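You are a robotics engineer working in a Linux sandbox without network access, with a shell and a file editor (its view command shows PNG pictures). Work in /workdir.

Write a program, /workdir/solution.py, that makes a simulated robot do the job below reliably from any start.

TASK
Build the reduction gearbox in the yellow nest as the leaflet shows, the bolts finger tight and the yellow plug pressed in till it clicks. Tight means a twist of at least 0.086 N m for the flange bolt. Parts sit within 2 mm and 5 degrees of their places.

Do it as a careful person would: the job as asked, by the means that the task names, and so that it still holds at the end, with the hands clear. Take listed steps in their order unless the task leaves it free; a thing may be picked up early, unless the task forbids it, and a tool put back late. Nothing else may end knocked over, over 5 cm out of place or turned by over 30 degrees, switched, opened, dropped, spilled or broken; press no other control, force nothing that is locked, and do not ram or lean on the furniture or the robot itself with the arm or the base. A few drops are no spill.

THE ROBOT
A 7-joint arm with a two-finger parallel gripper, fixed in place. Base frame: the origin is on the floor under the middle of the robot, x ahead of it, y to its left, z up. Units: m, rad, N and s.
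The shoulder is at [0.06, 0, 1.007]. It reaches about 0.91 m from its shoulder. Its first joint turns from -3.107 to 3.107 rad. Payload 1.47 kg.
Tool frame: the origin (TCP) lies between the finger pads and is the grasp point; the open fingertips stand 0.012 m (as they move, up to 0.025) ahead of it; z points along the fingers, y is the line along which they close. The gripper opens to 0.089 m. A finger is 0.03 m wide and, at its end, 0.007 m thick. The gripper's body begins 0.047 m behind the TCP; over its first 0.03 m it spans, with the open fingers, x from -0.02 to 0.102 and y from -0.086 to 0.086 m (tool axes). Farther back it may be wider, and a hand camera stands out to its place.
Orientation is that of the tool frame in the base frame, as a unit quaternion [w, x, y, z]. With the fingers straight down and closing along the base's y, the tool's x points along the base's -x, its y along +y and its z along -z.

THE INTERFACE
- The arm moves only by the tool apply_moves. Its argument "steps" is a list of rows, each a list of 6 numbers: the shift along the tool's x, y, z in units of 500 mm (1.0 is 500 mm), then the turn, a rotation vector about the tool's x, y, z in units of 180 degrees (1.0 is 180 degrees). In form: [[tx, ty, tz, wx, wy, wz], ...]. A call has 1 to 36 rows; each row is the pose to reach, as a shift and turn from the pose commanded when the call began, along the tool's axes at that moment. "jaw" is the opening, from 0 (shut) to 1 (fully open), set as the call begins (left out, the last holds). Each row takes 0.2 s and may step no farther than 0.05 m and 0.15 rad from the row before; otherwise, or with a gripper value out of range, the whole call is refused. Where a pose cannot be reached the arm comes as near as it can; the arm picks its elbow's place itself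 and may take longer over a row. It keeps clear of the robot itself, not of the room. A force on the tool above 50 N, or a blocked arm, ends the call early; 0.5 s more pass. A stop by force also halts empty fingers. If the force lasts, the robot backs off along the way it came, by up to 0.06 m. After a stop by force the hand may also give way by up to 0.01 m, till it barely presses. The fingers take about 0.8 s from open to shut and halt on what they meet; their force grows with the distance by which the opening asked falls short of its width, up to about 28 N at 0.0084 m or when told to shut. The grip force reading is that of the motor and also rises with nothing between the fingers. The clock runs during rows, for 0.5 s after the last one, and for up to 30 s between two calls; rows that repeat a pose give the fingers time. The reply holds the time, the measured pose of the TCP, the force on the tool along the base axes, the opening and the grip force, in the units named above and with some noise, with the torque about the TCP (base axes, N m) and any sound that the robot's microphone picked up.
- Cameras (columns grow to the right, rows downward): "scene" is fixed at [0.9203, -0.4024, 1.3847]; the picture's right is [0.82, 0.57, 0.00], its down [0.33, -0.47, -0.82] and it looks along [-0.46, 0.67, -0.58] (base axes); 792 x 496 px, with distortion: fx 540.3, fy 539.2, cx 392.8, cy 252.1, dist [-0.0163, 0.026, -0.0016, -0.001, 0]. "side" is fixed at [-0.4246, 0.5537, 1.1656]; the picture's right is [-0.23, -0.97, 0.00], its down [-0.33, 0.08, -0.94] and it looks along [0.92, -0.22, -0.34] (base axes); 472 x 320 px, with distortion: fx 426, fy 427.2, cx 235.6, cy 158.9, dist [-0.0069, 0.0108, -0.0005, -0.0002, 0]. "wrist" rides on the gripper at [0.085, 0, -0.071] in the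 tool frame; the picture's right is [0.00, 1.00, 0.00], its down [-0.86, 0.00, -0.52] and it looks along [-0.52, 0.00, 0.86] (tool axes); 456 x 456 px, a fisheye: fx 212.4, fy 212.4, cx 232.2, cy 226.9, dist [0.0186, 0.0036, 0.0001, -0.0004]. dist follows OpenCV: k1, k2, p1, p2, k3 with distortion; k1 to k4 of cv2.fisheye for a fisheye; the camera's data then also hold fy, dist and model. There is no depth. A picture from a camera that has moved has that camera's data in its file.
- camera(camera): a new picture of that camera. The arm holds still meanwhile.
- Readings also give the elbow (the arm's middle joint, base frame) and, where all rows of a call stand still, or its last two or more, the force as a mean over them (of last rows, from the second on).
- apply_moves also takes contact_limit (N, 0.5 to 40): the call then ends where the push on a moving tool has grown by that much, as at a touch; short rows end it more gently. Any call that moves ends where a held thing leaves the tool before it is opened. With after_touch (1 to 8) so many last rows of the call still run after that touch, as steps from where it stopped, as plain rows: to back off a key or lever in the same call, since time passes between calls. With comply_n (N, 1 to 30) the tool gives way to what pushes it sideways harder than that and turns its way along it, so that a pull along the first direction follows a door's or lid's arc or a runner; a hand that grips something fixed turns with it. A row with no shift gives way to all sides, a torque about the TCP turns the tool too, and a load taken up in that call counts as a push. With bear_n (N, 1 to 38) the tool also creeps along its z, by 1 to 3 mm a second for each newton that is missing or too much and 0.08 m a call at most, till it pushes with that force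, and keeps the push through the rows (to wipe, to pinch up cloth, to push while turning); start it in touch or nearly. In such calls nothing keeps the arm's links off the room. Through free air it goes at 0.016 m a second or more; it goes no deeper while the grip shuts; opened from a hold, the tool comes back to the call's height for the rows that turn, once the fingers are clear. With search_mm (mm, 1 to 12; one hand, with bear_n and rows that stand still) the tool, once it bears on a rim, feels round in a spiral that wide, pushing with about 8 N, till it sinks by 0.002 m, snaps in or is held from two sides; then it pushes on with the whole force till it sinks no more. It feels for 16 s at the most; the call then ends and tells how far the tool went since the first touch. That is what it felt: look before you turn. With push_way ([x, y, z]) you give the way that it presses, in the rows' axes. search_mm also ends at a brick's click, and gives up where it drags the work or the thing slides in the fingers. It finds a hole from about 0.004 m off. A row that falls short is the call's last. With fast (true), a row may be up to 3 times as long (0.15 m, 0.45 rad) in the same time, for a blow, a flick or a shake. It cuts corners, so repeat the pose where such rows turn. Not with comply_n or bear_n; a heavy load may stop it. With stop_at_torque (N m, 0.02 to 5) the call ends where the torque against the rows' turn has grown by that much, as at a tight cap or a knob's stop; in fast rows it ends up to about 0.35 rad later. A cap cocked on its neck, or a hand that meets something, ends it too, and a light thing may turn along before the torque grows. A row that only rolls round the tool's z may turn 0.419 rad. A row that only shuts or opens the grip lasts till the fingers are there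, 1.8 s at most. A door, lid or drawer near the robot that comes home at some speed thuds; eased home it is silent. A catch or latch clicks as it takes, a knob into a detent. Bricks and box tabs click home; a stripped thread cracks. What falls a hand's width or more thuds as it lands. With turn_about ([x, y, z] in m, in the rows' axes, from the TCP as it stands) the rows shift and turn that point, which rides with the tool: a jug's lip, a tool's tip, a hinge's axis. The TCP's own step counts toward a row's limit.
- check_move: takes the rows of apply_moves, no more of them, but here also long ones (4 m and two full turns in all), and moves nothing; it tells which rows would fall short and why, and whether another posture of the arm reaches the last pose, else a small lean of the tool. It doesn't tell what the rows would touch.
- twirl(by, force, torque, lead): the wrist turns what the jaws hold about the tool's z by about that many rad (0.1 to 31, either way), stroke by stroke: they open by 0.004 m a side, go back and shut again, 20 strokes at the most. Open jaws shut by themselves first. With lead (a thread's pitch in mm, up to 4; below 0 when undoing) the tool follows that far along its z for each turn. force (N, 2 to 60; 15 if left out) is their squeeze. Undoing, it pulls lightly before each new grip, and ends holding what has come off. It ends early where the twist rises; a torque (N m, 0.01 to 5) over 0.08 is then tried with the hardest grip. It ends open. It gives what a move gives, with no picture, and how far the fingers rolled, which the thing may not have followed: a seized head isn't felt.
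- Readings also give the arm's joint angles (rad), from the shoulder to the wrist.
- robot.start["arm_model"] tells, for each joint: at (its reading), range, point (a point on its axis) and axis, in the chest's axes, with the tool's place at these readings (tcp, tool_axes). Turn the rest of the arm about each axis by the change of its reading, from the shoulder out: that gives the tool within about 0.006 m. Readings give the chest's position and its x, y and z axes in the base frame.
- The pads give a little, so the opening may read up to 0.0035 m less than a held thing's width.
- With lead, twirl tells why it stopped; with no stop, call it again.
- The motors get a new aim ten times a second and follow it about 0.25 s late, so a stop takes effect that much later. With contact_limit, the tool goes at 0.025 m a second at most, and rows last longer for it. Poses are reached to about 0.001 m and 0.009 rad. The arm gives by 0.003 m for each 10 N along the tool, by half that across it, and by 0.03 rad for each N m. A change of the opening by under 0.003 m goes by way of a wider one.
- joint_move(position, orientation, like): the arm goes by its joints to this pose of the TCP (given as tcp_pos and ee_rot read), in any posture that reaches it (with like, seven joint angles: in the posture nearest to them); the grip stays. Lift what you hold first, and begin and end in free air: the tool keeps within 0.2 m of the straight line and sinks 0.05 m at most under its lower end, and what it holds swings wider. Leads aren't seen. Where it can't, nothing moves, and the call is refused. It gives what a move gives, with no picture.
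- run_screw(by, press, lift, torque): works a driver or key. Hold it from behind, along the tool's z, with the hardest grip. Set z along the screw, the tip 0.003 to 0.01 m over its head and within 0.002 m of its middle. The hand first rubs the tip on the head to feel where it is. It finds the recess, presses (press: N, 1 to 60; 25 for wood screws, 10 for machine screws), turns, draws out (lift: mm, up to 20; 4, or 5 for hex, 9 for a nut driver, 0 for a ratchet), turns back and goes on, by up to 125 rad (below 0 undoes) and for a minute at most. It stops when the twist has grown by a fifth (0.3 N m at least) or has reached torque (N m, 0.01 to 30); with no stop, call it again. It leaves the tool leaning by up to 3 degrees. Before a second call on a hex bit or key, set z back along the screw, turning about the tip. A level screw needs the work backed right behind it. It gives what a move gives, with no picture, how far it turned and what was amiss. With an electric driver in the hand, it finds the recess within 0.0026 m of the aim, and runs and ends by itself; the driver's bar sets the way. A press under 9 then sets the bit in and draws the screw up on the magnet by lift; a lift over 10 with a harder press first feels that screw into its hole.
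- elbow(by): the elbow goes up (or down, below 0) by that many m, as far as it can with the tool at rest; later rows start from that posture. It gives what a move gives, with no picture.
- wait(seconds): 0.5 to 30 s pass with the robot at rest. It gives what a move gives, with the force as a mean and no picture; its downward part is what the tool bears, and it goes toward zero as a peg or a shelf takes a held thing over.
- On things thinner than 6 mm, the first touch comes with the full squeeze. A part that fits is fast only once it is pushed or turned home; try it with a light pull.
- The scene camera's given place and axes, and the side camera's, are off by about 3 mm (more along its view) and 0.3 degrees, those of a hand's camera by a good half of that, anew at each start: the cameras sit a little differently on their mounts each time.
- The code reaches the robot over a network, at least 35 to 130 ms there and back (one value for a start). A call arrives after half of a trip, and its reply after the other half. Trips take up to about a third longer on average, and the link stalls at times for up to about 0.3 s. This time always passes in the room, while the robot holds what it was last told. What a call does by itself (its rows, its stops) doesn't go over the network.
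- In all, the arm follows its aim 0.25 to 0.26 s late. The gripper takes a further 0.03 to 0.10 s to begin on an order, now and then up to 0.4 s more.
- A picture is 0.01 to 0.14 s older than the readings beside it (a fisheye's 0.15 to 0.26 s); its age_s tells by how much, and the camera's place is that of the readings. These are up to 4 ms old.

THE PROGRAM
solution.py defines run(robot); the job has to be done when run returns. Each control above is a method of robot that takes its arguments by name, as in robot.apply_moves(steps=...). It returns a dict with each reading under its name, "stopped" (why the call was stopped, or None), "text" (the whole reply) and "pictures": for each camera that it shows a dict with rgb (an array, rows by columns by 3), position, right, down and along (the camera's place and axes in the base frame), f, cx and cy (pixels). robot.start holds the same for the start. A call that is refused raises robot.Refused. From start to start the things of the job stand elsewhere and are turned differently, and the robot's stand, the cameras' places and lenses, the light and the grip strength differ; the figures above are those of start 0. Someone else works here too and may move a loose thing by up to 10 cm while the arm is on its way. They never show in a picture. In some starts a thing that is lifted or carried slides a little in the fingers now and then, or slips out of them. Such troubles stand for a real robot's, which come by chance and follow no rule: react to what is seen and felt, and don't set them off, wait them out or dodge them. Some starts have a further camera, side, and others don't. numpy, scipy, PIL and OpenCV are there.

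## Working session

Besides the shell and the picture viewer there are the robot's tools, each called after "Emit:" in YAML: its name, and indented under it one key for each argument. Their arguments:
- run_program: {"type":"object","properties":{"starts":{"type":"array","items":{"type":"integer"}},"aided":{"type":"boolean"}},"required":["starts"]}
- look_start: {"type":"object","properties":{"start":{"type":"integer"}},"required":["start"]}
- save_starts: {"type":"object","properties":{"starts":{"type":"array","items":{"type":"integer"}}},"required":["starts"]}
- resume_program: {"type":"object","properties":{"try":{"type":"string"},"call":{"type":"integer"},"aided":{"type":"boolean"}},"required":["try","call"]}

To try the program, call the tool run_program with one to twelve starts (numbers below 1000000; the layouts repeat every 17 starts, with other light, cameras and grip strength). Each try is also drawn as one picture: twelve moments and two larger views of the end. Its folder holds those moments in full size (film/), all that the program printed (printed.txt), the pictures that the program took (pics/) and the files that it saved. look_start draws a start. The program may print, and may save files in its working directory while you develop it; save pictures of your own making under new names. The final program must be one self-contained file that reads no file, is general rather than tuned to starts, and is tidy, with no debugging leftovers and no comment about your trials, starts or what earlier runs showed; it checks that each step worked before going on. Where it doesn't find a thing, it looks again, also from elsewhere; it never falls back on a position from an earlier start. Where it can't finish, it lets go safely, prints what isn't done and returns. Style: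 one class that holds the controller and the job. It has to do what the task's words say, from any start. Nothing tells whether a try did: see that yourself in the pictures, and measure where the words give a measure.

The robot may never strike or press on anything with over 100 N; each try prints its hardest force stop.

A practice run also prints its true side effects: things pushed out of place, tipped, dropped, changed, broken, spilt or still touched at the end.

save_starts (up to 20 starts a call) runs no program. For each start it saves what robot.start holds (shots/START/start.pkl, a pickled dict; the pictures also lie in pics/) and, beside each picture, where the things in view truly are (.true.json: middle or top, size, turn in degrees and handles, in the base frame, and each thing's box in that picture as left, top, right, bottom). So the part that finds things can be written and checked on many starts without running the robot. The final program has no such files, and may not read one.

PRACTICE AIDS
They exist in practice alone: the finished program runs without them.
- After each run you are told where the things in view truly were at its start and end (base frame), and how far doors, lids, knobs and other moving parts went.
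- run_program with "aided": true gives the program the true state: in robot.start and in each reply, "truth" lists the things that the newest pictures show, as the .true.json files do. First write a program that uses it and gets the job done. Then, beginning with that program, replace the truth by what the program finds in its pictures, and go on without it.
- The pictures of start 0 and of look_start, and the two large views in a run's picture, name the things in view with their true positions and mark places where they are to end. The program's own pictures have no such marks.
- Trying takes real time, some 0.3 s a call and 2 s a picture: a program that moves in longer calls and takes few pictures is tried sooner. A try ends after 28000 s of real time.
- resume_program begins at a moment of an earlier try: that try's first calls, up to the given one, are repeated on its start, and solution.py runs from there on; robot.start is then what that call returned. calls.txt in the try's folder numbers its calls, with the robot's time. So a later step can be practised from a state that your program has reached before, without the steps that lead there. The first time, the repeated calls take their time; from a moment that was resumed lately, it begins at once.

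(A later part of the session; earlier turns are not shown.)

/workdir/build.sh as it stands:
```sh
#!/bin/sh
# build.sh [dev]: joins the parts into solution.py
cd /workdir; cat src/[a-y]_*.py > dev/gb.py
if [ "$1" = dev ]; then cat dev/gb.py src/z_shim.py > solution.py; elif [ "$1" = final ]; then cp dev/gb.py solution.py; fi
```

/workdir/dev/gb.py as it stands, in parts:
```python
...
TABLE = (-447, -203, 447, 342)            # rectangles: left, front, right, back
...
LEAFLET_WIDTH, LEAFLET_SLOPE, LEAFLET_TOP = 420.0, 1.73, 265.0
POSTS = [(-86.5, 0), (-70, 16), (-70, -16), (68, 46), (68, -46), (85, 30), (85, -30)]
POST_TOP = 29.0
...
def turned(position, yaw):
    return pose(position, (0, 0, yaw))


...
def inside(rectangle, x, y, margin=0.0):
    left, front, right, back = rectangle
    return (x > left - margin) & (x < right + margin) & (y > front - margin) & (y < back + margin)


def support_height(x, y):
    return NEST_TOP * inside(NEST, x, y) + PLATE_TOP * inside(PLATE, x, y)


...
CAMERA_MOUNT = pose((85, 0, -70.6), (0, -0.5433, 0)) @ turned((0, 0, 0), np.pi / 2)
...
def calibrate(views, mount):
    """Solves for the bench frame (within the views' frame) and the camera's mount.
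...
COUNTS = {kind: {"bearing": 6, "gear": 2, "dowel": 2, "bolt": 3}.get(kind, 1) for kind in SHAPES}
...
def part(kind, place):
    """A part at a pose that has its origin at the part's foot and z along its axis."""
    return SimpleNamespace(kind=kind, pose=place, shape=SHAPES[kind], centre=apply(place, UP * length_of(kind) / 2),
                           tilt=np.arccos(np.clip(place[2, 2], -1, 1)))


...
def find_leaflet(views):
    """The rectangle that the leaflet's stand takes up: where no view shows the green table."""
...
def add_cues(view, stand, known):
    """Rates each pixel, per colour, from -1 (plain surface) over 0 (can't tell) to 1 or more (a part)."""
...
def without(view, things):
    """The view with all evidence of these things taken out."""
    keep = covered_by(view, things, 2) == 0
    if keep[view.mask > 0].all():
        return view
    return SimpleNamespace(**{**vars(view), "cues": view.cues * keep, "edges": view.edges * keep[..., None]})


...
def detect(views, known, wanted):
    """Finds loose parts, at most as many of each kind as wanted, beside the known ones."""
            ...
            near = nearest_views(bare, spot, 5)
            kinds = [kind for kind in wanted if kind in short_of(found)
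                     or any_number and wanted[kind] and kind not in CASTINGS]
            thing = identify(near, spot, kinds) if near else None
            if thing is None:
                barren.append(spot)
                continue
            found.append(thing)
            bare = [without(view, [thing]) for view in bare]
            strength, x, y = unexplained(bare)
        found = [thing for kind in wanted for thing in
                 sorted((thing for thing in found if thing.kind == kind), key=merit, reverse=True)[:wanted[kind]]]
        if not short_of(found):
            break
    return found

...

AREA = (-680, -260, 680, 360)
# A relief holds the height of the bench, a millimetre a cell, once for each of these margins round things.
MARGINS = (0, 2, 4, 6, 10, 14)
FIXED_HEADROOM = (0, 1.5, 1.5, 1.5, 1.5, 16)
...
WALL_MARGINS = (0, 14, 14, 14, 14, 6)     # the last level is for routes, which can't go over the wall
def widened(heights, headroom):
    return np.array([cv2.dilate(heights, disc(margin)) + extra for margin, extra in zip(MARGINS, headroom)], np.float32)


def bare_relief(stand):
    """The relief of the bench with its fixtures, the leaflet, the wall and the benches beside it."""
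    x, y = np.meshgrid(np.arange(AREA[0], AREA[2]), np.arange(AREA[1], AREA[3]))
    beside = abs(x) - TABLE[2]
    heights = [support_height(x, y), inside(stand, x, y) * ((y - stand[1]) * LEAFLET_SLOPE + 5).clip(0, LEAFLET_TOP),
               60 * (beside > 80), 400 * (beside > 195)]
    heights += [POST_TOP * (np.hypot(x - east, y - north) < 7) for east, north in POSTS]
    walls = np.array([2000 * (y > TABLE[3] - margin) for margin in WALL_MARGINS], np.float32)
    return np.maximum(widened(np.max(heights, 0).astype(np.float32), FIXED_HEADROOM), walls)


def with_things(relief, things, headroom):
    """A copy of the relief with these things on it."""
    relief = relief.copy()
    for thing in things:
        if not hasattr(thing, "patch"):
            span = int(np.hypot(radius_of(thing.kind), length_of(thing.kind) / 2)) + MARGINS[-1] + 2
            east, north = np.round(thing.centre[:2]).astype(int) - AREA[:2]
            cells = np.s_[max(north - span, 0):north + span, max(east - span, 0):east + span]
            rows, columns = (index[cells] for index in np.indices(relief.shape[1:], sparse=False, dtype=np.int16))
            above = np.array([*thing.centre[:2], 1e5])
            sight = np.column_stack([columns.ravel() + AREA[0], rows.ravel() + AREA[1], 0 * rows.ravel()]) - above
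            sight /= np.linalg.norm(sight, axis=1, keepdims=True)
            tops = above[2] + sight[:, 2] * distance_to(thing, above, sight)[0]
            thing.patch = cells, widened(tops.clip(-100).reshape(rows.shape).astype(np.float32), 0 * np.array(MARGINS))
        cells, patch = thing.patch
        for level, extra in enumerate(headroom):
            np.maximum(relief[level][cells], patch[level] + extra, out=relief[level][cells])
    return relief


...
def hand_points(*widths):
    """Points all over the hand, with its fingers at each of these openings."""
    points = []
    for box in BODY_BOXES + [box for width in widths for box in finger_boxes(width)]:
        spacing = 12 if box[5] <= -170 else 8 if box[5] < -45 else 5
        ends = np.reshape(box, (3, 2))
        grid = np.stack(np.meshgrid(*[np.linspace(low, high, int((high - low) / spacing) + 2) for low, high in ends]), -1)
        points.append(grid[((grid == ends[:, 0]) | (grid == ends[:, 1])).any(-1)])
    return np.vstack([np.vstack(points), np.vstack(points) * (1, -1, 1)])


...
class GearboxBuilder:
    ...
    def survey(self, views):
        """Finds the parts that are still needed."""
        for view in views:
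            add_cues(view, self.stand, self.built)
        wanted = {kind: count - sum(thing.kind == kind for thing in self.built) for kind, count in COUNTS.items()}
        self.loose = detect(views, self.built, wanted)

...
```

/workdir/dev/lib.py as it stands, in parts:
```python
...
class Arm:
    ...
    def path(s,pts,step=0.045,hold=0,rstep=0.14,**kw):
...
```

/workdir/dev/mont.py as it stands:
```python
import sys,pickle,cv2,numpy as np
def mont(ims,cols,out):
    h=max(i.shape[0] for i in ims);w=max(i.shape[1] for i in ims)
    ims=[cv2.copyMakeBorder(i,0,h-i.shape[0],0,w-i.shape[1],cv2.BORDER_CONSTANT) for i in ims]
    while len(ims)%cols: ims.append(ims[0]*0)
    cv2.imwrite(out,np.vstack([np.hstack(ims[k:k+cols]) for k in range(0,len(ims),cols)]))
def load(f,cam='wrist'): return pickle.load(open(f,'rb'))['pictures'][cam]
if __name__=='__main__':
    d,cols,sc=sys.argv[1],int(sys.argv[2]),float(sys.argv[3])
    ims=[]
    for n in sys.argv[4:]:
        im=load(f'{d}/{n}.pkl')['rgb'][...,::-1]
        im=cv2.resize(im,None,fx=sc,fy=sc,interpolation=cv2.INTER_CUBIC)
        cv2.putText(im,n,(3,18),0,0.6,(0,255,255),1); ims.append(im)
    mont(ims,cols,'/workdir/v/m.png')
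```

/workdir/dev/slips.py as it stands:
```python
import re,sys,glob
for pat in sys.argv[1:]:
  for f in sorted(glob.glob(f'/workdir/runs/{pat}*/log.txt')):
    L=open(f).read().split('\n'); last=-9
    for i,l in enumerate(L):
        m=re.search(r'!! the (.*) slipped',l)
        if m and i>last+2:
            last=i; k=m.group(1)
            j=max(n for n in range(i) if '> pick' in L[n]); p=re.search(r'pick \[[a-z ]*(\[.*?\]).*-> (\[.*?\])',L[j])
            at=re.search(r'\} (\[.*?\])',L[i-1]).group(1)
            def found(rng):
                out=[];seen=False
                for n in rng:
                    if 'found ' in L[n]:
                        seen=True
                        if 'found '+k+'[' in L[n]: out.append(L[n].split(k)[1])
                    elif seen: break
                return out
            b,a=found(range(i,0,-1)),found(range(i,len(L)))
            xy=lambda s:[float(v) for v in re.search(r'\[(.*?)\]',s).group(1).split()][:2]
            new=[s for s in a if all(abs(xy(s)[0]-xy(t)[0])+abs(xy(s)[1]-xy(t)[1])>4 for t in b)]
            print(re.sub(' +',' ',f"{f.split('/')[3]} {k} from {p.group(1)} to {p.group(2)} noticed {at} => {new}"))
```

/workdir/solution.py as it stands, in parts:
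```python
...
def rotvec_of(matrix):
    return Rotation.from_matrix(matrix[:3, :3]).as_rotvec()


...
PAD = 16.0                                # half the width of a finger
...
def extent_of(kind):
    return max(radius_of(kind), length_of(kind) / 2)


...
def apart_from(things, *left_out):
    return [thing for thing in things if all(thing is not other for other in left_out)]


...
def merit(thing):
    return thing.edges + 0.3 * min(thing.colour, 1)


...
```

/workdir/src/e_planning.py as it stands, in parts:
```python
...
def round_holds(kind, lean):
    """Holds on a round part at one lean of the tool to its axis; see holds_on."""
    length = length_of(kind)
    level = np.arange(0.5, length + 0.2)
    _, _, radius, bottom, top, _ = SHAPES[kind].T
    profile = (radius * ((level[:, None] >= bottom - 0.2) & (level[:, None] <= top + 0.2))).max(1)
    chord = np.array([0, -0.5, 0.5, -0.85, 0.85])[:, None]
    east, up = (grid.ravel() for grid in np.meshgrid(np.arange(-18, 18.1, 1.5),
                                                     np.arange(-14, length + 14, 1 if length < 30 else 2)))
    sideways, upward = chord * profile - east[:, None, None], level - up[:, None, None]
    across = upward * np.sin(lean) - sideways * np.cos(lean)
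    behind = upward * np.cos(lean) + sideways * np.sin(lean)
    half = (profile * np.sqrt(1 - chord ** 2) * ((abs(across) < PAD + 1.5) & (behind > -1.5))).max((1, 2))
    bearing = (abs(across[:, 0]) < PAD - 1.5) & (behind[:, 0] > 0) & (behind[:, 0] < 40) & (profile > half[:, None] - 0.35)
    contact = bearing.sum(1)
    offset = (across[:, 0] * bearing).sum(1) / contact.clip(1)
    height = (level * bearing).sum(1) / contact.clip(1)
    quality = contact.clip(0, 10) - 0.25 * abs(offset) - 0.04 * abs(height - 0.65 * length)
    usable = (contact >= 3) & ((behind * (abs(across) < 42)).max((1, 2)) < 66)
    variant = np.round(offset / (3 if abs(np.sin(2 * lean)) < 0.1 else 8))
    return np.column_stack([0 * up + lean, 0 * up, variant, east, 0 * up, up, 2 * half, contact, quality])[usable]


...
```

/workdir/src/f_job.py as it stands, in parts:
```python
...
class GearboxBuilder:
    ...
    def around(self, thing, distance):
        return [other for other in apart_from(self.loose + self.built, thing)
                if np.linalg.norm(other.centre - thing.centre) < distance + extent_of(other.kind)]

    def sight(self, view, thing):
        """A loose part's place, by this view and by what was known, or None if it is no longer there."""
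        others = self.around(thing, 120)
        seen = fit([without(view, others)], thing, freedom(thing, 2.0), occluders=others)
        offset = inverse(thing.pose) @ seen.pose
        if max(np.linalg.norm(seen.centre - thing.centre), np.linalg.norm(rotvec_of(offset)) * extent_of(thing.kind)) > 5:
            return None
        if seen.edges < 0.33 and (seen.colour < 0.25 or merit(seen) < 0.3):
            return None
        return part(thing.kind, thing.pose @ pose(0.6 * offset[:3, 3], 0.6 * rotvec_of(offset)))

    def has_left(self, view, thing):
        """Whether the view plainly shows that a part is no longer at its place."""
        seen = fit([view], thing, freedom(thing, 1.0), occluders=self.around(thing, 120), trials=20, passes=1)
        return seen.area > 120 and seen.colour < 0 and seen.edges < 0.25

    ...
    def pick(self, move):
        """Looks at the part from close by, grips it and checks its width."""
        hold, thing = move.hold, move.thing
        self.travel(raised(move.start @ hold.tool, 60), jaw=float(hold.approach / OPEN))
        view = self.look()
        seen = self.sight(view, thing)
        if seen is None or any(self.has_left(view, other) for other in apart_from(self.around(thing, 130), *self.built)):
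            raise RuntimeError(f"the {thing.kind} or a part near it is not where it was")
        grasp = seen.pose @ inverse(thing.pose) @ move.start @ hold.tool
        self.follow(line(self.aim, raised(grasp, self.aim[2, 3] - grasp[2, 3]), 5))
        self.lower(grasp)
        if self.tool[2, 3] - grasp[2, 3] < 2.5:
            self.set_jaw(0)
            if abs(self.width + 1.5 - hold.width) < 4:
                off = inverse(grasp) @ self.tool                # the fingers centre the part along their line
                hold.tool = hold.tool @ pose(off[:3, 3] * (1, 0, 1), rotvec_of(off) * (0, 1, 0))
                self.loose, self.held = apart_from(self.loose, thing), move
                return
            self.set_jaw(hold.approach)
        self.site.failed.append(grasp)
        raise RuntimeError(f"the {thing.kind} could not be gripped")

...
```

```bash
cd /workdir && W=170 dev/lg.sh 021_start14 400 470 | head -50; cat dev/lg.sh
```

```text
400: . 570 {steps: 5, cl: 5.0} [-36.6 0.9 99.1] h-30 lean0 err[0.3 0.2 2. ] w11.9 F[-0.1 -0.8 0.7] j[ 0.9 0.2 0.1 2.2 -0. 0.7 -0.8] stopped in row 5: TOUCH
401: . 572 {steps: 4, bear_n: 8} [-36.6 1.4 99.1] h-30 lean0 err w11.9 F[ 1.1 -2.3 7.8] j[ 0.9 0.2 0.1 2.2 -0. 0.7 -0.8] 
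402: = 0.50
403: > let_go
404: . 575 {steps: 1, jaw: 0.34} [-36.6 1.3 99.1] h-30 lean0 err[-0. -0.1 0. ] w30.1 F[-0.4 -0.1 0.6] j[ 0.9 0.2 0.1 2.2 -0. 0.7 -0.8] 
405: . 578 {steps: 5} [-37.2 0.8 166.1] h-30 lean0 err[-0.6 -0.6 -3. ] w30.1 F[-0.4 -0.2 0.2] j[ 0.9 0.1 0.1 2.2 -0. 0.9 -0.8] 
406: > check_seated the input shaft [input shaft[276.3 -93.4 0. ] tilt0 c0.85 e0.36 a3178 w11 tool [276.2 -93.5 72.6] h-120 lean0 -> [-36.7 0.5 98.6] h-30 lean0 worth 23.
408: pic34
409: fit measure_case case[ 0.6 0.6 12. ] tilt0 c0.00 e0.61 a0
410: case [ 0.6 0.6 12. ] -0.28 true-seen [-0.7 2.2 0. ] last input shaft [0. 0.6 0.3]
411: fit check_seated input shaft[-36.7 1. 26. ] tilt0 c0.00 e0.37 a0
412: > fit_part an upper bearing
413: > pick [bearing[-133.5 37.4 0. ] tilt0 c0.98 e0.42 a1308 w28 tool [-133.5 37.4 27.7] h-0 lean0 -> [38.1 0.4 98.7] h-40 lean0 worth 20.9]
414: . 588 {steps: 11, jaw: 0.43} [-135. 38.4 84. ] h-0 lean0 err[-1.5 1. -3.7] w38.2 F[ 1.3 -0.3 0.4] j[ 1. 0.4 0.2 2. -0.1 0.8 -1.1] 
415: . 590 jump{} [-132.7 37.6 87.8] h-0 lean0 err[0.8 0.2 0.1] w38.2 F[ 0.8 0.8 -0.1] j[ 1.1 0.4 0.1 2. -0. 0.8 -1.2] 
417: pic35
419: sight bearing[-133.5 37.4 0. ] tilt0 c0.98 e0.42 a1308 => bearing[-133.4 37.5 0. ] tilt0 true-seen [-0.4 -0.1 0.3]
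422: . 596 {steps: 1} [-133.1 37.4 87.6] h-0 lean0 err[ 0.2 -0.1 -0.1] w38.2 F[-0.1 -0.2 -0.9] j[ 1.1 0.4 0.1 2. -0. 0.8 -1.2] 
423: . 600 {steps: 13, cl: 5.0} [-133.8 38.5 28. ] h-0 lean0 err[-0.4 0.9 0.3] w38.2 F[ 0.3 0.7 -0.7] j[ 1.1 0.5 0.1 2. -0. 0.6 -1.2] 
424: . 602 {steps: 1, jaw: 0.0} [-133.9 38.4 28.1] h-0 lean0 err[-0.5 0.9 0.4] w28.1 F[-0.1 0.1 0.8] j[ 1.1 0.5 0.1 2. -0. 0.6 -1.2] 
425: > insert an upper bearing [37.5 0. 59. ]
426: . 606 {steps: 13} [ 38. 0.5 157.7] h-40 lean0 err[ 0.2 -0.2 0.1] w28.1 F[ 0.3 -0.3 -0.6] j[ 0.9 0.1 -0.1 2.2 0. 0.9 -0.8] 
427: . 608 jump{} [ 37.9 0.4 157.6] h-40 lean0 err[ 0.2 -0.3 0. ] w28.1 F[0.8 0.1 0. ] j[ 0.9 0.1 -0.1 2.2 0. 0.9 -0.8] 
428: . 610 {steps: 4, cl: 5.0} [ 37.8 1.5 144.4] h-40 lean0 err[0.1 0.8 0.3] w28.1 F[-0.1 -0.3 0. ] j[ 0.9 0.1 -0.1 2.2 0. 0.8 -0.8] 
429: . 614 {steps: 11, cl: 5.0} [38.1 0.7 99.3] h-40 lean0 err[0.4 0.7 1.7] w28.1 F[ 0.6 -0.7 2.5] j[ 0.8 0.2 0. 2.3 -0. 0.7 -0.8] 
430: . 616 {steps: 4, bear_n: 8} [38. 1.1 99.3] h-40 lean0 err w28.1 F[-0.9 -3.7 8.5] j[ 0.8 0.2 0. 2.3 -0. 0.7 -0.8] 
431: = 0.20
432: > let_go
433: . 618 {steps: 1, jaw: 0.39} [38.1 0.7 99.2] h-40 lean0 err[ 0.1 -0.4 -0.1] w34.9 F[-0.1 -0.4 0. ] j[ 0.8 0.2 0. 2.3 -0. 0.7 -0.8] 
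434: . 621 {steps: 5} [ 37. -0.7 165.5] h-40 lean0 err[-1. -1.8 -3.8] w34.9 F[ 0.4 0.1 -0.4] j[ 0.8 0. 0. 2.2 0. 0.9 -0.8] 
435: > check_seated an upper bearing [bearing[-133.5 37.4 0. ] tilt0 c0.98 e0.42 a1308 w28 tool [-134. 37.4 28.1] h-0 lean0 -> [37.7 0.7 99.1] h-40 lean0 worth 20.9] True
437: pic36
438: fit measure_case case[ 0.6 0.5 12. ] tilt0 c0.00 e0.57 a0
439: case [ 0.6 0.5 12. ] -0.39 true-seen [-0.6 2.2 0. ] last bearing [0. 1.1 0.3]
440: fit check_seated bearing[38.2 1.1 71. ] tilt0 c0.00 e0.31 a0
441: > fit_part an upper bearing
442: > pick [bearing[162.8 105.6 0. ] tilt0 c0.99 e0.32 a1416 w28 tool [162.8 105.6 27.7] h-35 lean0 -> [ 0.6 0.5 98.7] h-15 lean0 worth 19.4]
443: . 630 {steps: 10, jaw: 0.43} [163.6 104.7 84.8] h-35 lean0 err[ 0.7 -0.9 -2.9] w38.0 F[1.1 0.4 0.7] j[ 0.6 0.5 -0. 1.8 0. 0.8 -1.1] 
444: . 632 jump{} [162.6 105.8 87.6] h-35 lean0 err[-0.3 0.2 -0.1] w38.0 F[-0.1 0.1 0.4] j[ 0.6 0.5 -0. 1.8 0. 0.8 -1.1] 
446: pic37
448: sight bearing[162.8 105.6 0. ] tilt0 c0.99 e0.32 a1416 => bearing[162.7 106. 0. ] tilt0 true-seen [-0.1 -0.1 0.3]
451: . 637 {steps: 1} [161.7 106.7 88.4] h-35 lean0 err[-1. 0.7 0.7] w38.0 F[-0.4 0.4 0.7] j[ 0.6 0.5 -0. 1.8 0. 0.8 -1.1] 
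452: . 641 {steps: 13, cl: 5.0} [163.2 105.4 27.8] h-35 lean0 err[ 0.5 -0.6 0.1] w38.0 F[-0.6 -0.3 0.4] j[ 0.6 0.6 -0. 1.8 -0. 0.7 -1.1] 
453: . 643 {steps: 1, jaw: 0.0} [163.3 105.5 28.1] h-35 lean0 err[ 0.6 -0.5 0.4] w27.9 F[ 0.1 -0.2 -0.8] j[ 0.6 0.6 -0. 1.8 -0. 0.7 -1.1] 
454: > insert an upper bearing [ 0. -0. 59.]
455: . 646 {steps: 11} [ 0.6 1.1 135.8] h-15 lean0 err[-0.8 0.8 -1.9] w27.9 F[ 0.2 -0.6 -0.4] j[ 0.7 0.1 0.2 2.2 -0. 0.8 -1.1] 
456: . 648 jump{} [ 1.8 0.4 137.4] h-15 lean0 err[ 0.5 0.1 -0.3] w27.9 F[-0.6 -0.5 -0.6] j[ 0.9 0.1 0. 2.2 -0. 0.8 -1.2] 
457: . 651 {steps: 6, cl: 5.0} [ 2. 0.2 113.5] h-15 lean0 err[ 0.7 -0.1 -0.1] w27.9 F[ 0.5 0.1 -0.3] j[ 0.9 0.1 0.1 2.2 -0. 0.7 -1.2] 
458: . 653 {steps: 5, cl: 5.0} [ 1.3 0.5 99.5] h-15 lean0 err[0.7 0.2 1.9] w27.9 F[ 0.8 -1.5 3.5] j[ 0.9 0.2 0.1 2.3 -0. 0.7 -1.2] 
459: . 656 {steps: 4, bear_n: 8} [ 1.2 1. 99.5] h-15 lean0 err w27.9 F[ 1.2 -3.6 8.7] j[ 0.9 0.2 0.1 2.3 -0. 0.7 -1.2] 
#!/bin/sh
# lg.sh RUN FROM TO : log without tours
awk '/> tour/{t=1; match($0,/^ */); d=RLENGTH; print NR": "$0; next} t{match($0,/^ */); if(RLENGTH>d && $0 !~ /!!/) next; t=0} /found |fit has_left|fit sight|steps.: 2\}/{next} {print NR": "$0}' /workdir/runs/$1*/log.txt | awk -F: -v a=${2:-0} -v b=${3:-99999} '$1>=a && $1<=b' | sed -e "s/stops so far: [0-9]*, the hardest at [0-9]* N//" -e "s/mean force: \[[^]]*\]//" -e "s/'//g" -e 's/  */ /g' -e 's/the force on the tool changed.*/TOUCH/' -e 's/contact_limit/cl/' | cut -c1-${W:-230}
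```

```bash
cd /workdir && cat > dev/times.py <<'E'
import re,sys,glob,collections
for d in sys.argv[1:]:
    T=collections.defaultdict(list); last=0
    for l in open(f'runs/{d}/log.txt'):
        m=re.match(r'\s*\. (\d+) (jump)?(\{.*?\})',l)
        if not m: continue
        t=int(m.group(1)); k=eval(m.group(3))
        key='jump' if m.group(2) else ','.join(sorted(k))
        if key=='steps' and k['steps']==2: key='still'
        T[key].append(t-last); last=t
    print(d, {k:(len(v),sum(v)) for k,v in T.items()})
E
python3 dev/times.py 021_start14 021_start16 $(ls runs | grep 020_ | head -3)
```

```text
021_start14 {'jaw,steps': (77, 319), 'jump': (56, 93), 'still': (55, 91), 'by': (16, 26), 'steps': (64, 222), 'contact_limit,steps': (64, 207), 'bear_n,steps': (21, 49)}
021_start16 {'jaw,steps': (78, 303), 'jump': (56, 94), 'still': (55, 87), 'by': (13, 18), 'steps': (67, 239), 'contact_limit,steps': (64, 204), 'bear_n,steps': (21, 46)}
020_start0 {'jaw,steps': (80, 248), 'jump': (58, 53), 'still': (57, 58), 'by': (9, 11), 'steps': (67, 148), 'contact_limit,steps': (67, 171), 'bear_n,steps': (22, 31), 'bear_n,search_mm,steps': (1, 5)}
020_start10 {'jaw,steps': (171, 694), 'jump': (138, 136), 'still': (139, 151), 'by': (31, 31), 'steps': (105, 251), 'contact_limit,steps': (96, 224), 'bear_n,steps': (25, 39), 'bear_n,search_mm,steps': (8, 95)}
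020_start12 {'jaw,steps': (93, 311), 'jump': (69, 76), 'still': (68, 69), 'by': (20, 18), 'steps': (67, 158), 'contact_limit,steps': (65, 161), 'bear_n,steps': (22, 34), 'bear_n,search_mm,steps': (1, 5)}
```

```bash
cd /workdir && cat dev/all27.sh; cat dev/t27.py | head -60; sed -n 1,60p dev/ds.py
```

```text
cd /workdir; ./build.sh; OMP_NUM_THREADS=1 python3 dev/t27.py 0 1 2 3 4 5 6 7 8 > /tmp/a.txt 2>&1 &  OMP_NUM_THREADS=1 python3 dev/t27.py 9 10 11 12 13 14 15 16 > /tmp/b.txt 2>&1; wait; cat /tmp/a.txt /tmp/b.txt
from ds import *
import gb
def dbg(spot,s,r): print('   ',spot[:2],'%.2f'%s,' | '.join('%s t%.0f %.0f c%.2f e%.2f'%(t.kind,np.degrees(t.tilt),t.score,t.colour,t.edges) for t in r))
if os.environ.get('D'): gb.DEBUG=dbg
for i in map(int,sys.argv[1:]):
    F,m,V=survey(i); t=time.time(); st=find_leaflet(V)
    for v in V: add_cues(v,st,[])
    t1=time.time(); found=detect(V,[],COUNTS); t2=time.time()
    pickle.dump([(f.kind,f.pose) for f in found],open(f'data/found{i}.pkl','wb'))
    errs=[];bad=[]
    for th in true_things(truths(i),F):
        c=[f for f in found if f.kind==th.kind]
        f=min(c,key=lambda f:np.linalg.norm(f.centre-th.c),default=None)
        e=None if f is None else f.centre-th.c
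        if f is None or np.linalg.norm(e)>3.5 or abs(np.degrees(f.tilt)-th.true_tilt)>20 or (th.kind in CASTINGS and abs(rotvec_of(inverse(th.pose)@f.pose)[2])>.03): bad.append((th.kind,th.c,th.true_tilt,e))
        elif th.kind not in CASTINGS: errs.append(np.linalg.norm(e[:2]))
    miss={k:COUNTS[k]-sum(f.kind==k for f in found) for k in COUNTS}
    print(i,st[:2],'t %.1f %.1f'%(t1-t,t2-t1),'err mean %.2f max %.2f'%(np.mean(errs),max(errs)),'min c %.2f e %.2f s %.0f'%(min(f.colour for f in found),min(merit(f) for f in found),min(f.score for f in found)),'missing',{k:v for k,v in miss.items() if v},'bad',bad,[(f.kind,round(np.degrees(f.tilt))) for f in found if f.tilt>.1],flush=True)
import sys,pickle,json,glob,time,os; sys.path.insert(0,'/workdir/dev')
from gb import *
from mont import mont
np.set_printoptions(suppress=True,precision=2,linewidth=170)
def truths(i):
    T={}
    for f in glob.glob(f'/workdir/shots/{i}/pics/*.true.json'):
        for t in json.load(open(f))['things']: T[(t['name'],tuple(t['centre']))]=t
    return list(T.values())
def tool_of(tcp,q):
    M=np.eye(4); M[:3,:3]=Rotation.from_quat([*q[1:],q[0]]).as_matrix(); M[:3,3]=np.array(tcp)*1e3; return M
def survey(i,fresh=False):
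    S=pickle.load(open(f'/workdir/data/survey{i}.pkl','rb'))['views']; rays=fisheye_rays(S[0]); f=f'/workdir/data/cal{i}.pkl'
    if fresh or not os.path.exists(f):
        F=find_nest(pickle.load(open(f'/workdir/shots/{i}/start.pkl','rb'))['pictures']['scene'])
        V=[make_view(p,inverse(F)@tool_of(p['tcp'],p['quat']),OPEN,CAMERA_MOUNT,rays) for p in S]
        t=time.time(); d,m,n=calibrate(V,CAMERA_MOUNT); F=F@d; e=inverse(CAMERA_MOUNT)@m
        print(i,'n',n,'shift',d[:3,3],'frame',F[:3,3],np.degrees(rotvec_of(F)[2]).round(2),'mount',e[:3,3],rotvec_of(e)*1e3,round(time.time()-t,1))
        pickle.dump((F,m),open(f,'wb'))
    F,m=pickle.load(open(f,'rb'))
    return F,m,[make_view(p,inverse(F)@tool_of(p['tcp'],p['quat']),OPEN,m,rays) for p in S]
def lab(im,s): cv2.putText(im,s,(3,16),0,0.5,(0,255,255),1); return im
def bgr(v): return np.ascontiguousarray(v.lens['rgb'][...,::-1])
if __name__=='__main__':
    print(CAMERA_MOUNT)
    for i in range(17): F,m,V=survey(i,True)
    im=bgr(V[5]); im[V[5].mask==0]//=2; im[V[5].mask==0,2]+=60
    mont([im,cv2.cvtColor((np.hypot(V[5].edges[...,0],V[5].edges[...,1])*255).astype(np.uint8),cv2.COLOR_GRAY2BGR)],2,'v/m.png')
NAMES={'lower reducer case':'case','reducer cover':'cover','sealed ball bearing':'bearing','splined input shaft':'input shaft','short layshaft':'layshaft','plain drive shaft':'drive shaft','reducer gear':'gear','brass spacer tube':'spacer','black dowel':'dowel'}
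def true_things(T,F):
    out=[]
    for t in T:
        k=NAMES.get(t['name'])
        if not k: continue
        c=apply(inverse(F),np.array(t['centre'])*1e3); yaw=np.radians(t['yaw'])-rotvec_of(F)[2]
        P=turned(c,yaw if k in CASTINGS else 0)@pose((0,0,-length_of(k)/2))
        th=part(k,P); th.true_tilt=t.get('tilt',0); th.c=c; out.append(th)
    return out
def crop(v,c,things=(),half=50,size=300,occ=()):
    """zoomed crop round point c with outlines"""
    u,w=project(v,np.array([c])); d=np.linalg.norm(c-v.pose[:3,3]); h=half*212/d; s=size/2/h
    A=np.array([[s,0,size/2-s*u[0]],[0,s,size/2-s*w[0]]],np.float32); im=cv2.warpAffine(bgr(v),A,(size,size),flags=cv2.INTER_CUBIC)
    for k,th in enumerate(things):
        p,_=outline(v,th,occ)
        if len(p):
            for a,b in zip(*project(v,p)): cv2.circle(im,(int((s*a+A[0,2])*8),int((s*b+A[1,2])*8)),6,[(0,0,255),(255,255,0),(255,0,255)][k%3],-1,cv2.LINE_AA,3)
    return im
def runview(run,n,cues=True):
    d=glob.glob(f'/workdir/runs/{run}*')[0]; P=pickle.load(open(f'{d}/views/{n}.pkl','rb'))
    lens=dict(P['lens'],rgb=np.ascontiguousarray(cv2.imread(f'{d}/views/{n}.png')[...,::-1]))
    v=make_view(lens,P['tool'],P['width'],P['mount'],fisheye_rays(lens)); v.P=P
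    v.loose=[part(*a) for a in P['loose']]; v.built=[part(*a) for a in P['built']]
    if cues: add_cues(v,P['stand'],v.loose+v.built)
    return v
def cueimg(v,ch=-1):
    c=v.cues[ch]; return np.dstack([(-c).clip(0,1)*255,c.clip(0,1)*255,c.clip(0,1)*255]).astype(np.uint8)
```

```bash
cd /workdir && cat > dev/mem.py <<'E'
import resource,sys
def m(s): print(s, resource.getrusage(0).ru_maxrss//1024,'MB',flush=True)
m('start')
from ds import *
import gb
m('import')
F,mm,V=survey(3); m('views')
calibrate(V,CAMERA_MOUNT); m('calib')
st=find_leaflet(V); m('leaflet')
r=bare_relief(st); m('relief')
for v in V: add_cues(v,st,[])
m('cues')
import tracemalloc
found=detect(V,[],COUNTS); m('detect')
E
python3 dev/mem.py
```

```text
start 10 MB
import 94 MB
views 153 MB
calib 155 MB
leaflet 157 MB
relief 337 MB
cues 337 MB
detect 436 MB
```

```bash
cd /workdir && python3 - <<'E'
import re
p='src/d_arm.py'; s=open(p).read()
old=s[s.index('    x, y = np.meshgrid(np.arange(AREA[0], AREA[2]), np.arange(AREA[1], AREA[3]))\n    beside'):s.index('def with_things')]
new='''    x, y = AREA_GRID
    heights = support_height(x, y).astype(np.float32)
    leaflet = inside(stand, x, y) * ((y - stand[1]) * LEAFLET_SLOPE + 5).clip(0, LEAFLET_TOP)
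    for other in (leaflet, 60 * (abs(x) > TABLE[2] + 80), 400 * (abs(x) > TABLE[2] + 195)):
        np.maximum(heights, other, out=heights, casting="unsafe")
    for east, north in POSTS:
        heights[np.hypot(x - east, y - north) < 7] = POST_TOP
    walls = np.array([2000 * (y > TABLE[3] - margin) for margin in WALL_MARGINS], np.float32)
    return np.maximum(widened(heights, FIXED_HEADROOM), walls)


'''
s=s.replace(old,new)
s=s.replace("AREA = (-680, -260, 680, 360)\n","AREA = (-680, -260, 680, 360)\nAREA_GRID = np.meshgrid(np.arange(AREA[0], AREA[2]), np.arange(AREA[1], AREA[3]), sparse=True)\n")
old="            rows, columns = (index[cells] for index in np.indices(relief.shape[1:], sparse=False, dtype=np.int16))\n"
new="            x, y = np.broadcast_arrays(AREA_GRID[0][:, cells[1]], AREA_GRID[1][cells[0]])\n"
assert old in s; s=s.replace(old,new)
old="np.column_stack([columns.ravel() + AREA[0], rows.ravel() + AREA[1], 0 * rows.ravel()]) - above"
assert old in s; s=s.replace(old,"np.column_stack([x.ravel(), y.ravel(), 0 * x.ravel()]) - above")
s=s.replace("tops.clip(-100).reshape(rows.shape)","tops.clip(-100).reshape(x.shape)")
old="""        grid = np.stack(np.meshgrid(*[np.linspace(low, high, int((high - low) / spacing) + 2) for low, high in ends]), -1)
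"""
new="""        lines = [np.linspace(low, high, int((high - low) / spacing) + 2) for low, high in ends]
        grid = np.stack(np.meshgrid(*lines), -1)
"""
assert old in s; s=s.replace(old,new)
open(p,'w').write(s)
p='src/e_planning.py'; s=open(p).read()
old="    x, y = np.meshgrid(np.arange(AREA[0], AREA[2]), np.arange(AREA[1], AREA[3]))\n"
assert old in s; s=s.replace(old,"    x, y = np.broadcast_arrays(*AREA_GRID)\n")
open(p,'w').write(s)
p='src/c_vision.py'; s=open(p).read()
old="            bare = [without(view, [thing]) for view in bare]\n"
assert old in s
s=s.replace(old,"            for index, view in enumerate(bare):\n                bare[index] = without(view, [thing])\n")
open(p,'w').write(s)
E
cp dev/gb.py /tmp/gb_old.py; ./build.sh; python3 dev/mem.py; python3 - <<'E'
import sys; sys.path[:0]=['/tmp','/workdir/dev']
import gb,gb_old,numpy as np
st=(-200.,120.,222.,347.)
a,b=gb.bare_relief(st),gb_old.bare_relief(st); print(a.shape,a.dtype,abs(a-b).max())
for pos in ((100,50,0),(-670,-250,0),(675,355,0)):
  t=lambda m:[m.part('cover',m.turned(pos,0.4))]
  print(abs(gb.with_things(a,t(gb),gb.LOOSE_HEADROOM)-gb_old.with_things(b,t(gb_old),gb.LOOSE_HEADROOM)).max())
E
awk 'length>120{print FILENAME": "FNR}' src/[a-y]*.py; grep -h -o "heard[^|]*" runs/021_*/log.txt | sort | uniq -c | sort -rn | head
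```

```text
start 10 MB
import 94 MB
views 153 MB
calib 155 MB
leaflet 157 MB
relief 206 MB
cues 270 MB
detect 415 MB
(6, 620, 1360) float32 0.0
0.0
0.0
0.0
src/e_planning.py: 61
src/f_job.py: 207
src/f_job.py: 239
      8 heard: snap
```

```bash
cd /workdir && grep -h Setback runs/021_*/printed.txt | sort | uniq -c; python3 dev/slips.py 021 | cut -c1-200 | head -20; cat dev/sb.sh
```

```text
      2 Setback: the bearing could not be gripped.
      1 Setback: the bearing slipped out of the fingers.
      1 Setback: the drive shaft slipped out of the fingers.
      3 Setback: the gear could not be gripped.
021_start22 bearing from [ -25.3 -126.1 0. ] to [ 0.2 0.1 58.7] noticed [ 1.4 0.5 86. ] => []
021_start22 drive shaft from [317.1 19. 10. ] to [38. -0.4 96.8] noticed [200.4 10.8 108.1] => ['[317.7 7.6 33.1] tilt94 c0.89 e0.38 a4143']
021_start22 bearing from [190.3 82.7 0. ] to [38.3 0.3 98.7] noticed [ 76.4 23.6 150.5] => ['[155. 58.8 0. ] tilt0 c1.25 e0.46 a1160']
#!/bin/sh
# sb.sh RUN N BEFORE AFTER: context of the Nth setback
f=$(ls /workdir/runs/$1*/log.txt); n=$(grep -n "^ !!" $f | sed -n "${2}p" | cut -d: -f1)
/workdir/dev/lg.sh $1 $((n-${3:-16})) $((n+${4:-0})) | sed -e "${J:-s/ j\[[^]]*\]//}" -e 's/out of reach, approached as far as the arm can/OOR/'
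```

```bash
cd /workdir && for r in $(grep -l "could not be gripped" runs/021_*/printed.txt | cut -d/ -f2); do echo == $r; n=$(grep -n "!! the .* could not be gripped" runs/$r/log.txt | head -1 | cut -d: -f1); sed -n "$((n-22)),$((n))p" runs/$r/log.txt | grep -E "sight|jaw|contact|> pick" | grep -v "fit " | sed -e 's/ j\[[^]]*\]//' -e 's/  */ /g' | cut -c1-170 | tail -6; done
```

```text
== 021_start11
 > pick [bearing[ 76.2 -132.4 0. ] tilt0 c0.92 e0.50 a1740 w28 tool [ 76.2 -132.4 32.7] h-75 lean0 -> [-37.5 0.6 58.7] h0 lean0 worth 17.1]
 . 127 {'steps': 21, 'jaw': 0.43} [ 78.4 -133.6 88.9] h-75 lean0 err[ 2.2 -1.2 -3.8] w38.3 F[-0.1 -1. 0.3] 
 sight bearing[ 76.2 -132.4 0. ] tilt0 c0.92 e0.50 a1740 => bearing[ 76.2 -132.4 0. ] tilt0 true-seen [-0.2 -0.5 0.3]
 . 138 {'steps': 14, 'contact_limit': 5.0} [ 76.1 -131.9 32.6] h-75 lean0 err[-0.1 0.5 -0.1] w38.3 F[ 0.1 0.2 -0.3] 
 . 139 {'steps': 1, 'jaw': 0.0} [ 76.1 -131.9 32.6] h-75 lean0 err[-0.1 0.5 -0.1] w0.1 F[ 0.9 -0.9 -0.4] mean force: [-0.03, 0.01, 0.32]
 . 141 {'steps': 1, 'jaw': 0.43} [ 76.1 -131.9 32.6] h-75 lean0 err[-0.1 0.5 -0.1] w37.8 F[ 0.5 -0.3 -0.1] mean force: [-0.06, 0.06, 0.17]
== 021_start13
 . 349 {'steps': 1, 'jaw': 0.29} [36.9 0.5 96.2] h-100 lean0 err[-0.1 -0.4 -0.1] w25.7 F[ 0.3 0.3 -0.2] mean force: [0.44, -0.32, 0.41]
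 > pick [gear[-336.4 -57.3 0. ] tilt0 c1.00 e0.57 a4694 w49 tool [-336.4 -57.3 28.7] h-55 lean0 -> [37.6 0.7 69.7] h-100 lean0 worth 19.4]
 . 359 {'steps': 15, 'jaw': 0.66} [-336.8 -58.4 86.8] h-55 lean0 err[-0.4 -1.1 -1.9] w58.9 F[0.6 0. 0.2] 
 sight gear[-336.4 -57.3 0. ] tilt0 c1.00 e0.57 a4694 => gear[-335.7 -57.3 0. ] tilt0 true-seen [-1.1 0.6 0.2]
 . 371 {'steps': 13, 'contact_limit': 5.0} [-336.1 -56.2 33.1] h-55 lean0 err[-0.4 1.2 4.4] w59.4 F[ 0.3 -0.6 1.5] stopped in row 13: the force on the tool changed by as 
== 021_start19
 > pick [gear[-294.9 152.6 0. ] tilt0 c0.99 e0.54 a4187 w49 tool [-295.7 154.9 30.6] h-70 lean25 -> [-1.8 1.2 87.6] h-15 lean25 worth 13.5]
 . 485 {'steps': 16, 'jaw': 0.66} [-296.3 155.1 86.2] h-70 lean25 err[-0.6 0.2 -4.4] w59.1 F[ 0.2 -0.2 0.3] 
 sight gear[-294.9 152.6 0. ] tilt0 c0.99 e0.54 a4187 => gear[-294.8 152.4 0. ] tilt0 true-seen [0.2 0.5 0.2]
 . 496 {'steps': 13, 'contact_limit': 5.0} [-295.5 154.1 30.5] h-70 lean25 err[ 0.2 -0.5 -0.1] w59.1 F[-0. 0.4 -0.1] 
 . 498 {'steps': 1, 'jaw': 0.0} [-295.6 154.1 30.7] h-70 lean25 err[ 0. -0.5 0.1] w0.2 F[0.3 0.6 0.6] mean force: [-0.27, -0.07, 0.25]
 . 500 {'steps': 1, 'jaw': 0.66} [-295.6 154.1 30.7] h-70 lean25 err[ 0. -0.5 0.1] w59.1 F[ 0.4 -0.3 0.9] mean force: [-0.02, -0.09, -0.05]
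== 021_start22
 > pick [gear[-372.6 -126.1 0. ] tilt0 c1.00 e0.53 a3277 w49 tool [-372.6 -126.1 28.7] h-40 lean0 -> [38.6 0.2 69.7] h-85 lean0 worth 19.4]
 . 606 {'steps': 16, 'jaw': 0.66} [-367.3 -137. 82.2] h-39 lean1 err[ 5.3 -10.8 -6.5] w59.0 F[-0.6 -0.8 0.4] 
 sight gear[-372.6 -126.1 0. ] tilt0 c1.00 e0.53 a3277 => gear[-372.6 -126.7 0. ] tilt0 true-seen [0.9 1.2 0.2]
 . 618 {'steps': 14, 'contact_limit': 5.0} [-373.1 -126.7 27.4] h-40 lean0 err[-0.5 0. -1.3] w59.0 F[-0.3 1.1 -0.3] 
 . 621 {'steps': 1, 'jaw': 0.0} [-373. -126.7 27.5] h-40 lean0 err[-0.4 -0. -1.2] w0.1 F[ 0.8 -0.1 0.5] mean force: [0.1, -0.05, -0.07]
 . 623 {'steps': 1, 'jaw': 0.66} [-373. -126.7 27.5] h-40 lean0 err[-0.4 -0. -1.2] w58.7 F[ 0.6 0.1 -0.6] mean force: [-0.02, 0.14, 0.08]
== 021_start32
 > pick [bearing[ 224.6 -118.8 0. ] tilt0 c1.12 e0.46 a1355 w28 tool [ 224.6 -118.8 32.7] h-110 lean0 -> [-0.7 0.8 58.7] h0 lean0 worth 17.1]
 . 208 {'steps': 23, 'jaw': 0.43} [ 224.6 -118.6 85.5] h-110 lean0 err[-0. 0.2 -7.2] w38.2 F[ 0.3 0. -0.5] 
 sight bearing[ 224.6 -118.8 0. ] tilt0 c1.12 e0.46 a1355 => bearing[ 224.8 -118.9 0. ] tilt0 true-seen [0. 0.7 0.3]
 . 219 {'steps': 14, 'contact_limit': 5.0} [ 224.4 -119.5 33.3] h-110 lean0 err[-0.5 -0.6 0.6] w38.2 F[-0. 0.3 -0.2] 
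 . 221 {'steps': 1, 'jaw': 0.0} [ 224.5 -119.4 33.4] h-110 lean0 err[-0.4 -0.6 0.7] w0.0 F[ 0. -0.3 -0.3] mean force: [0.19, 0.23, 0.12]
 . 223 {'steps': 1, 'jaw': 0.43} [ 224.5 -119.4 33.4] h-110 lean0 err[-0.4 -0.6 0.7] w38.0 F[-0.7 -0.1 -0.2] mean force: [0.09, -0.21, 0.03]
```

```bash
cd /workdir && grep "found gear" runs/021_start13/log.txt; python3 - <<'E'
p='src/e_planning.py'; s=open(p).read()
old="    bearing = (abs(across[:, 0]) < PAD - 1.5) & (behind[:, 0] > 0) & (behind[:, 0] < 40) & (profile > half[:, None] - 0.35)\n    contact = bearing.sum(1)\n    offset = (across[:, 0] * bearing).sum(1) / contact.clip(1)\n    height = (level * bearing).sum(1) / contact.clip(1)\n"
new="    touched = (abs(across[:, 0]) < PAD - 1.5) & (abs(behind[:, 0] - 20) < 20) & (profile > half[:, None] - 0.35)\n    contact = touched.sum(1)\n    offset = (across[:, 0] * touched).sum(1) / contact.clip(1)\n    height = (level * touched).sum(1) / contact.clip(1)\n"
assert old in s; s=s.replace(old,new); open(p,'w').write(s)
p='src/f_job.py'; s=open(p).read()
old="""        if max(np.linalg.norm(seen.centre - thing.centre), np.linalg.norm(rotvec_of(offset)) * extent_of(thing.kind)) > 5:
            return None
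        if seen.edges < 0.33 and (seen.colour < 0.25 or merit(seen) < 0.3):
"""
new="""        shift, turn = np.linalg.norm(seen.centre - thing.centre), np.linalg.norm(rotvec_of(offset))
        if max(shift, turn * extent_of(thing.kind)) > 5:
            return None
        if seen.edges < 0.33 and (seen.colour < 0.25 or merit(seen) < 0.3):
"""
assert old in s; s=s.replace(old,new)
old="""        seen = self.sight(view, thing)
        if seen is None or any(self.has_left(view, other) for other in apart_from(self.around(thing, 130), *self.built)):
"""
new="""        seen, neighbours = self.sight(view, thing), apart_from(self.around(thing, 130), *self.built)
        if seen is None or any(self.has_left(view, other) for other in neighbours):
"""
assert old in s; s=s.replace(old,new); open(p,'w').write(s)
E
./build.sh final; awk 'length>120{print FILENAME": "FNR}' solution.py; python3 -m pyflakes solution.py 2>&1 | head; python3 -c "import solution"; wc solution.py
```

```text
 found gear[-336.4  -57.3    0. ] tilt0 c1.00 e0.57 a4694
 found gear[-343.9  161.2    0. ] tilt0 c0.98 e0.53 a3294
found gear[-386.4  -63.     0. ] tilt0 c1.00 e0.59 a3451
found gear[-342.9  162.5    0. ] tilt0 c0.98 e0.53 a2971
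python3.13: No module named pyflakes
 1685 10463 84668 solution.py
```

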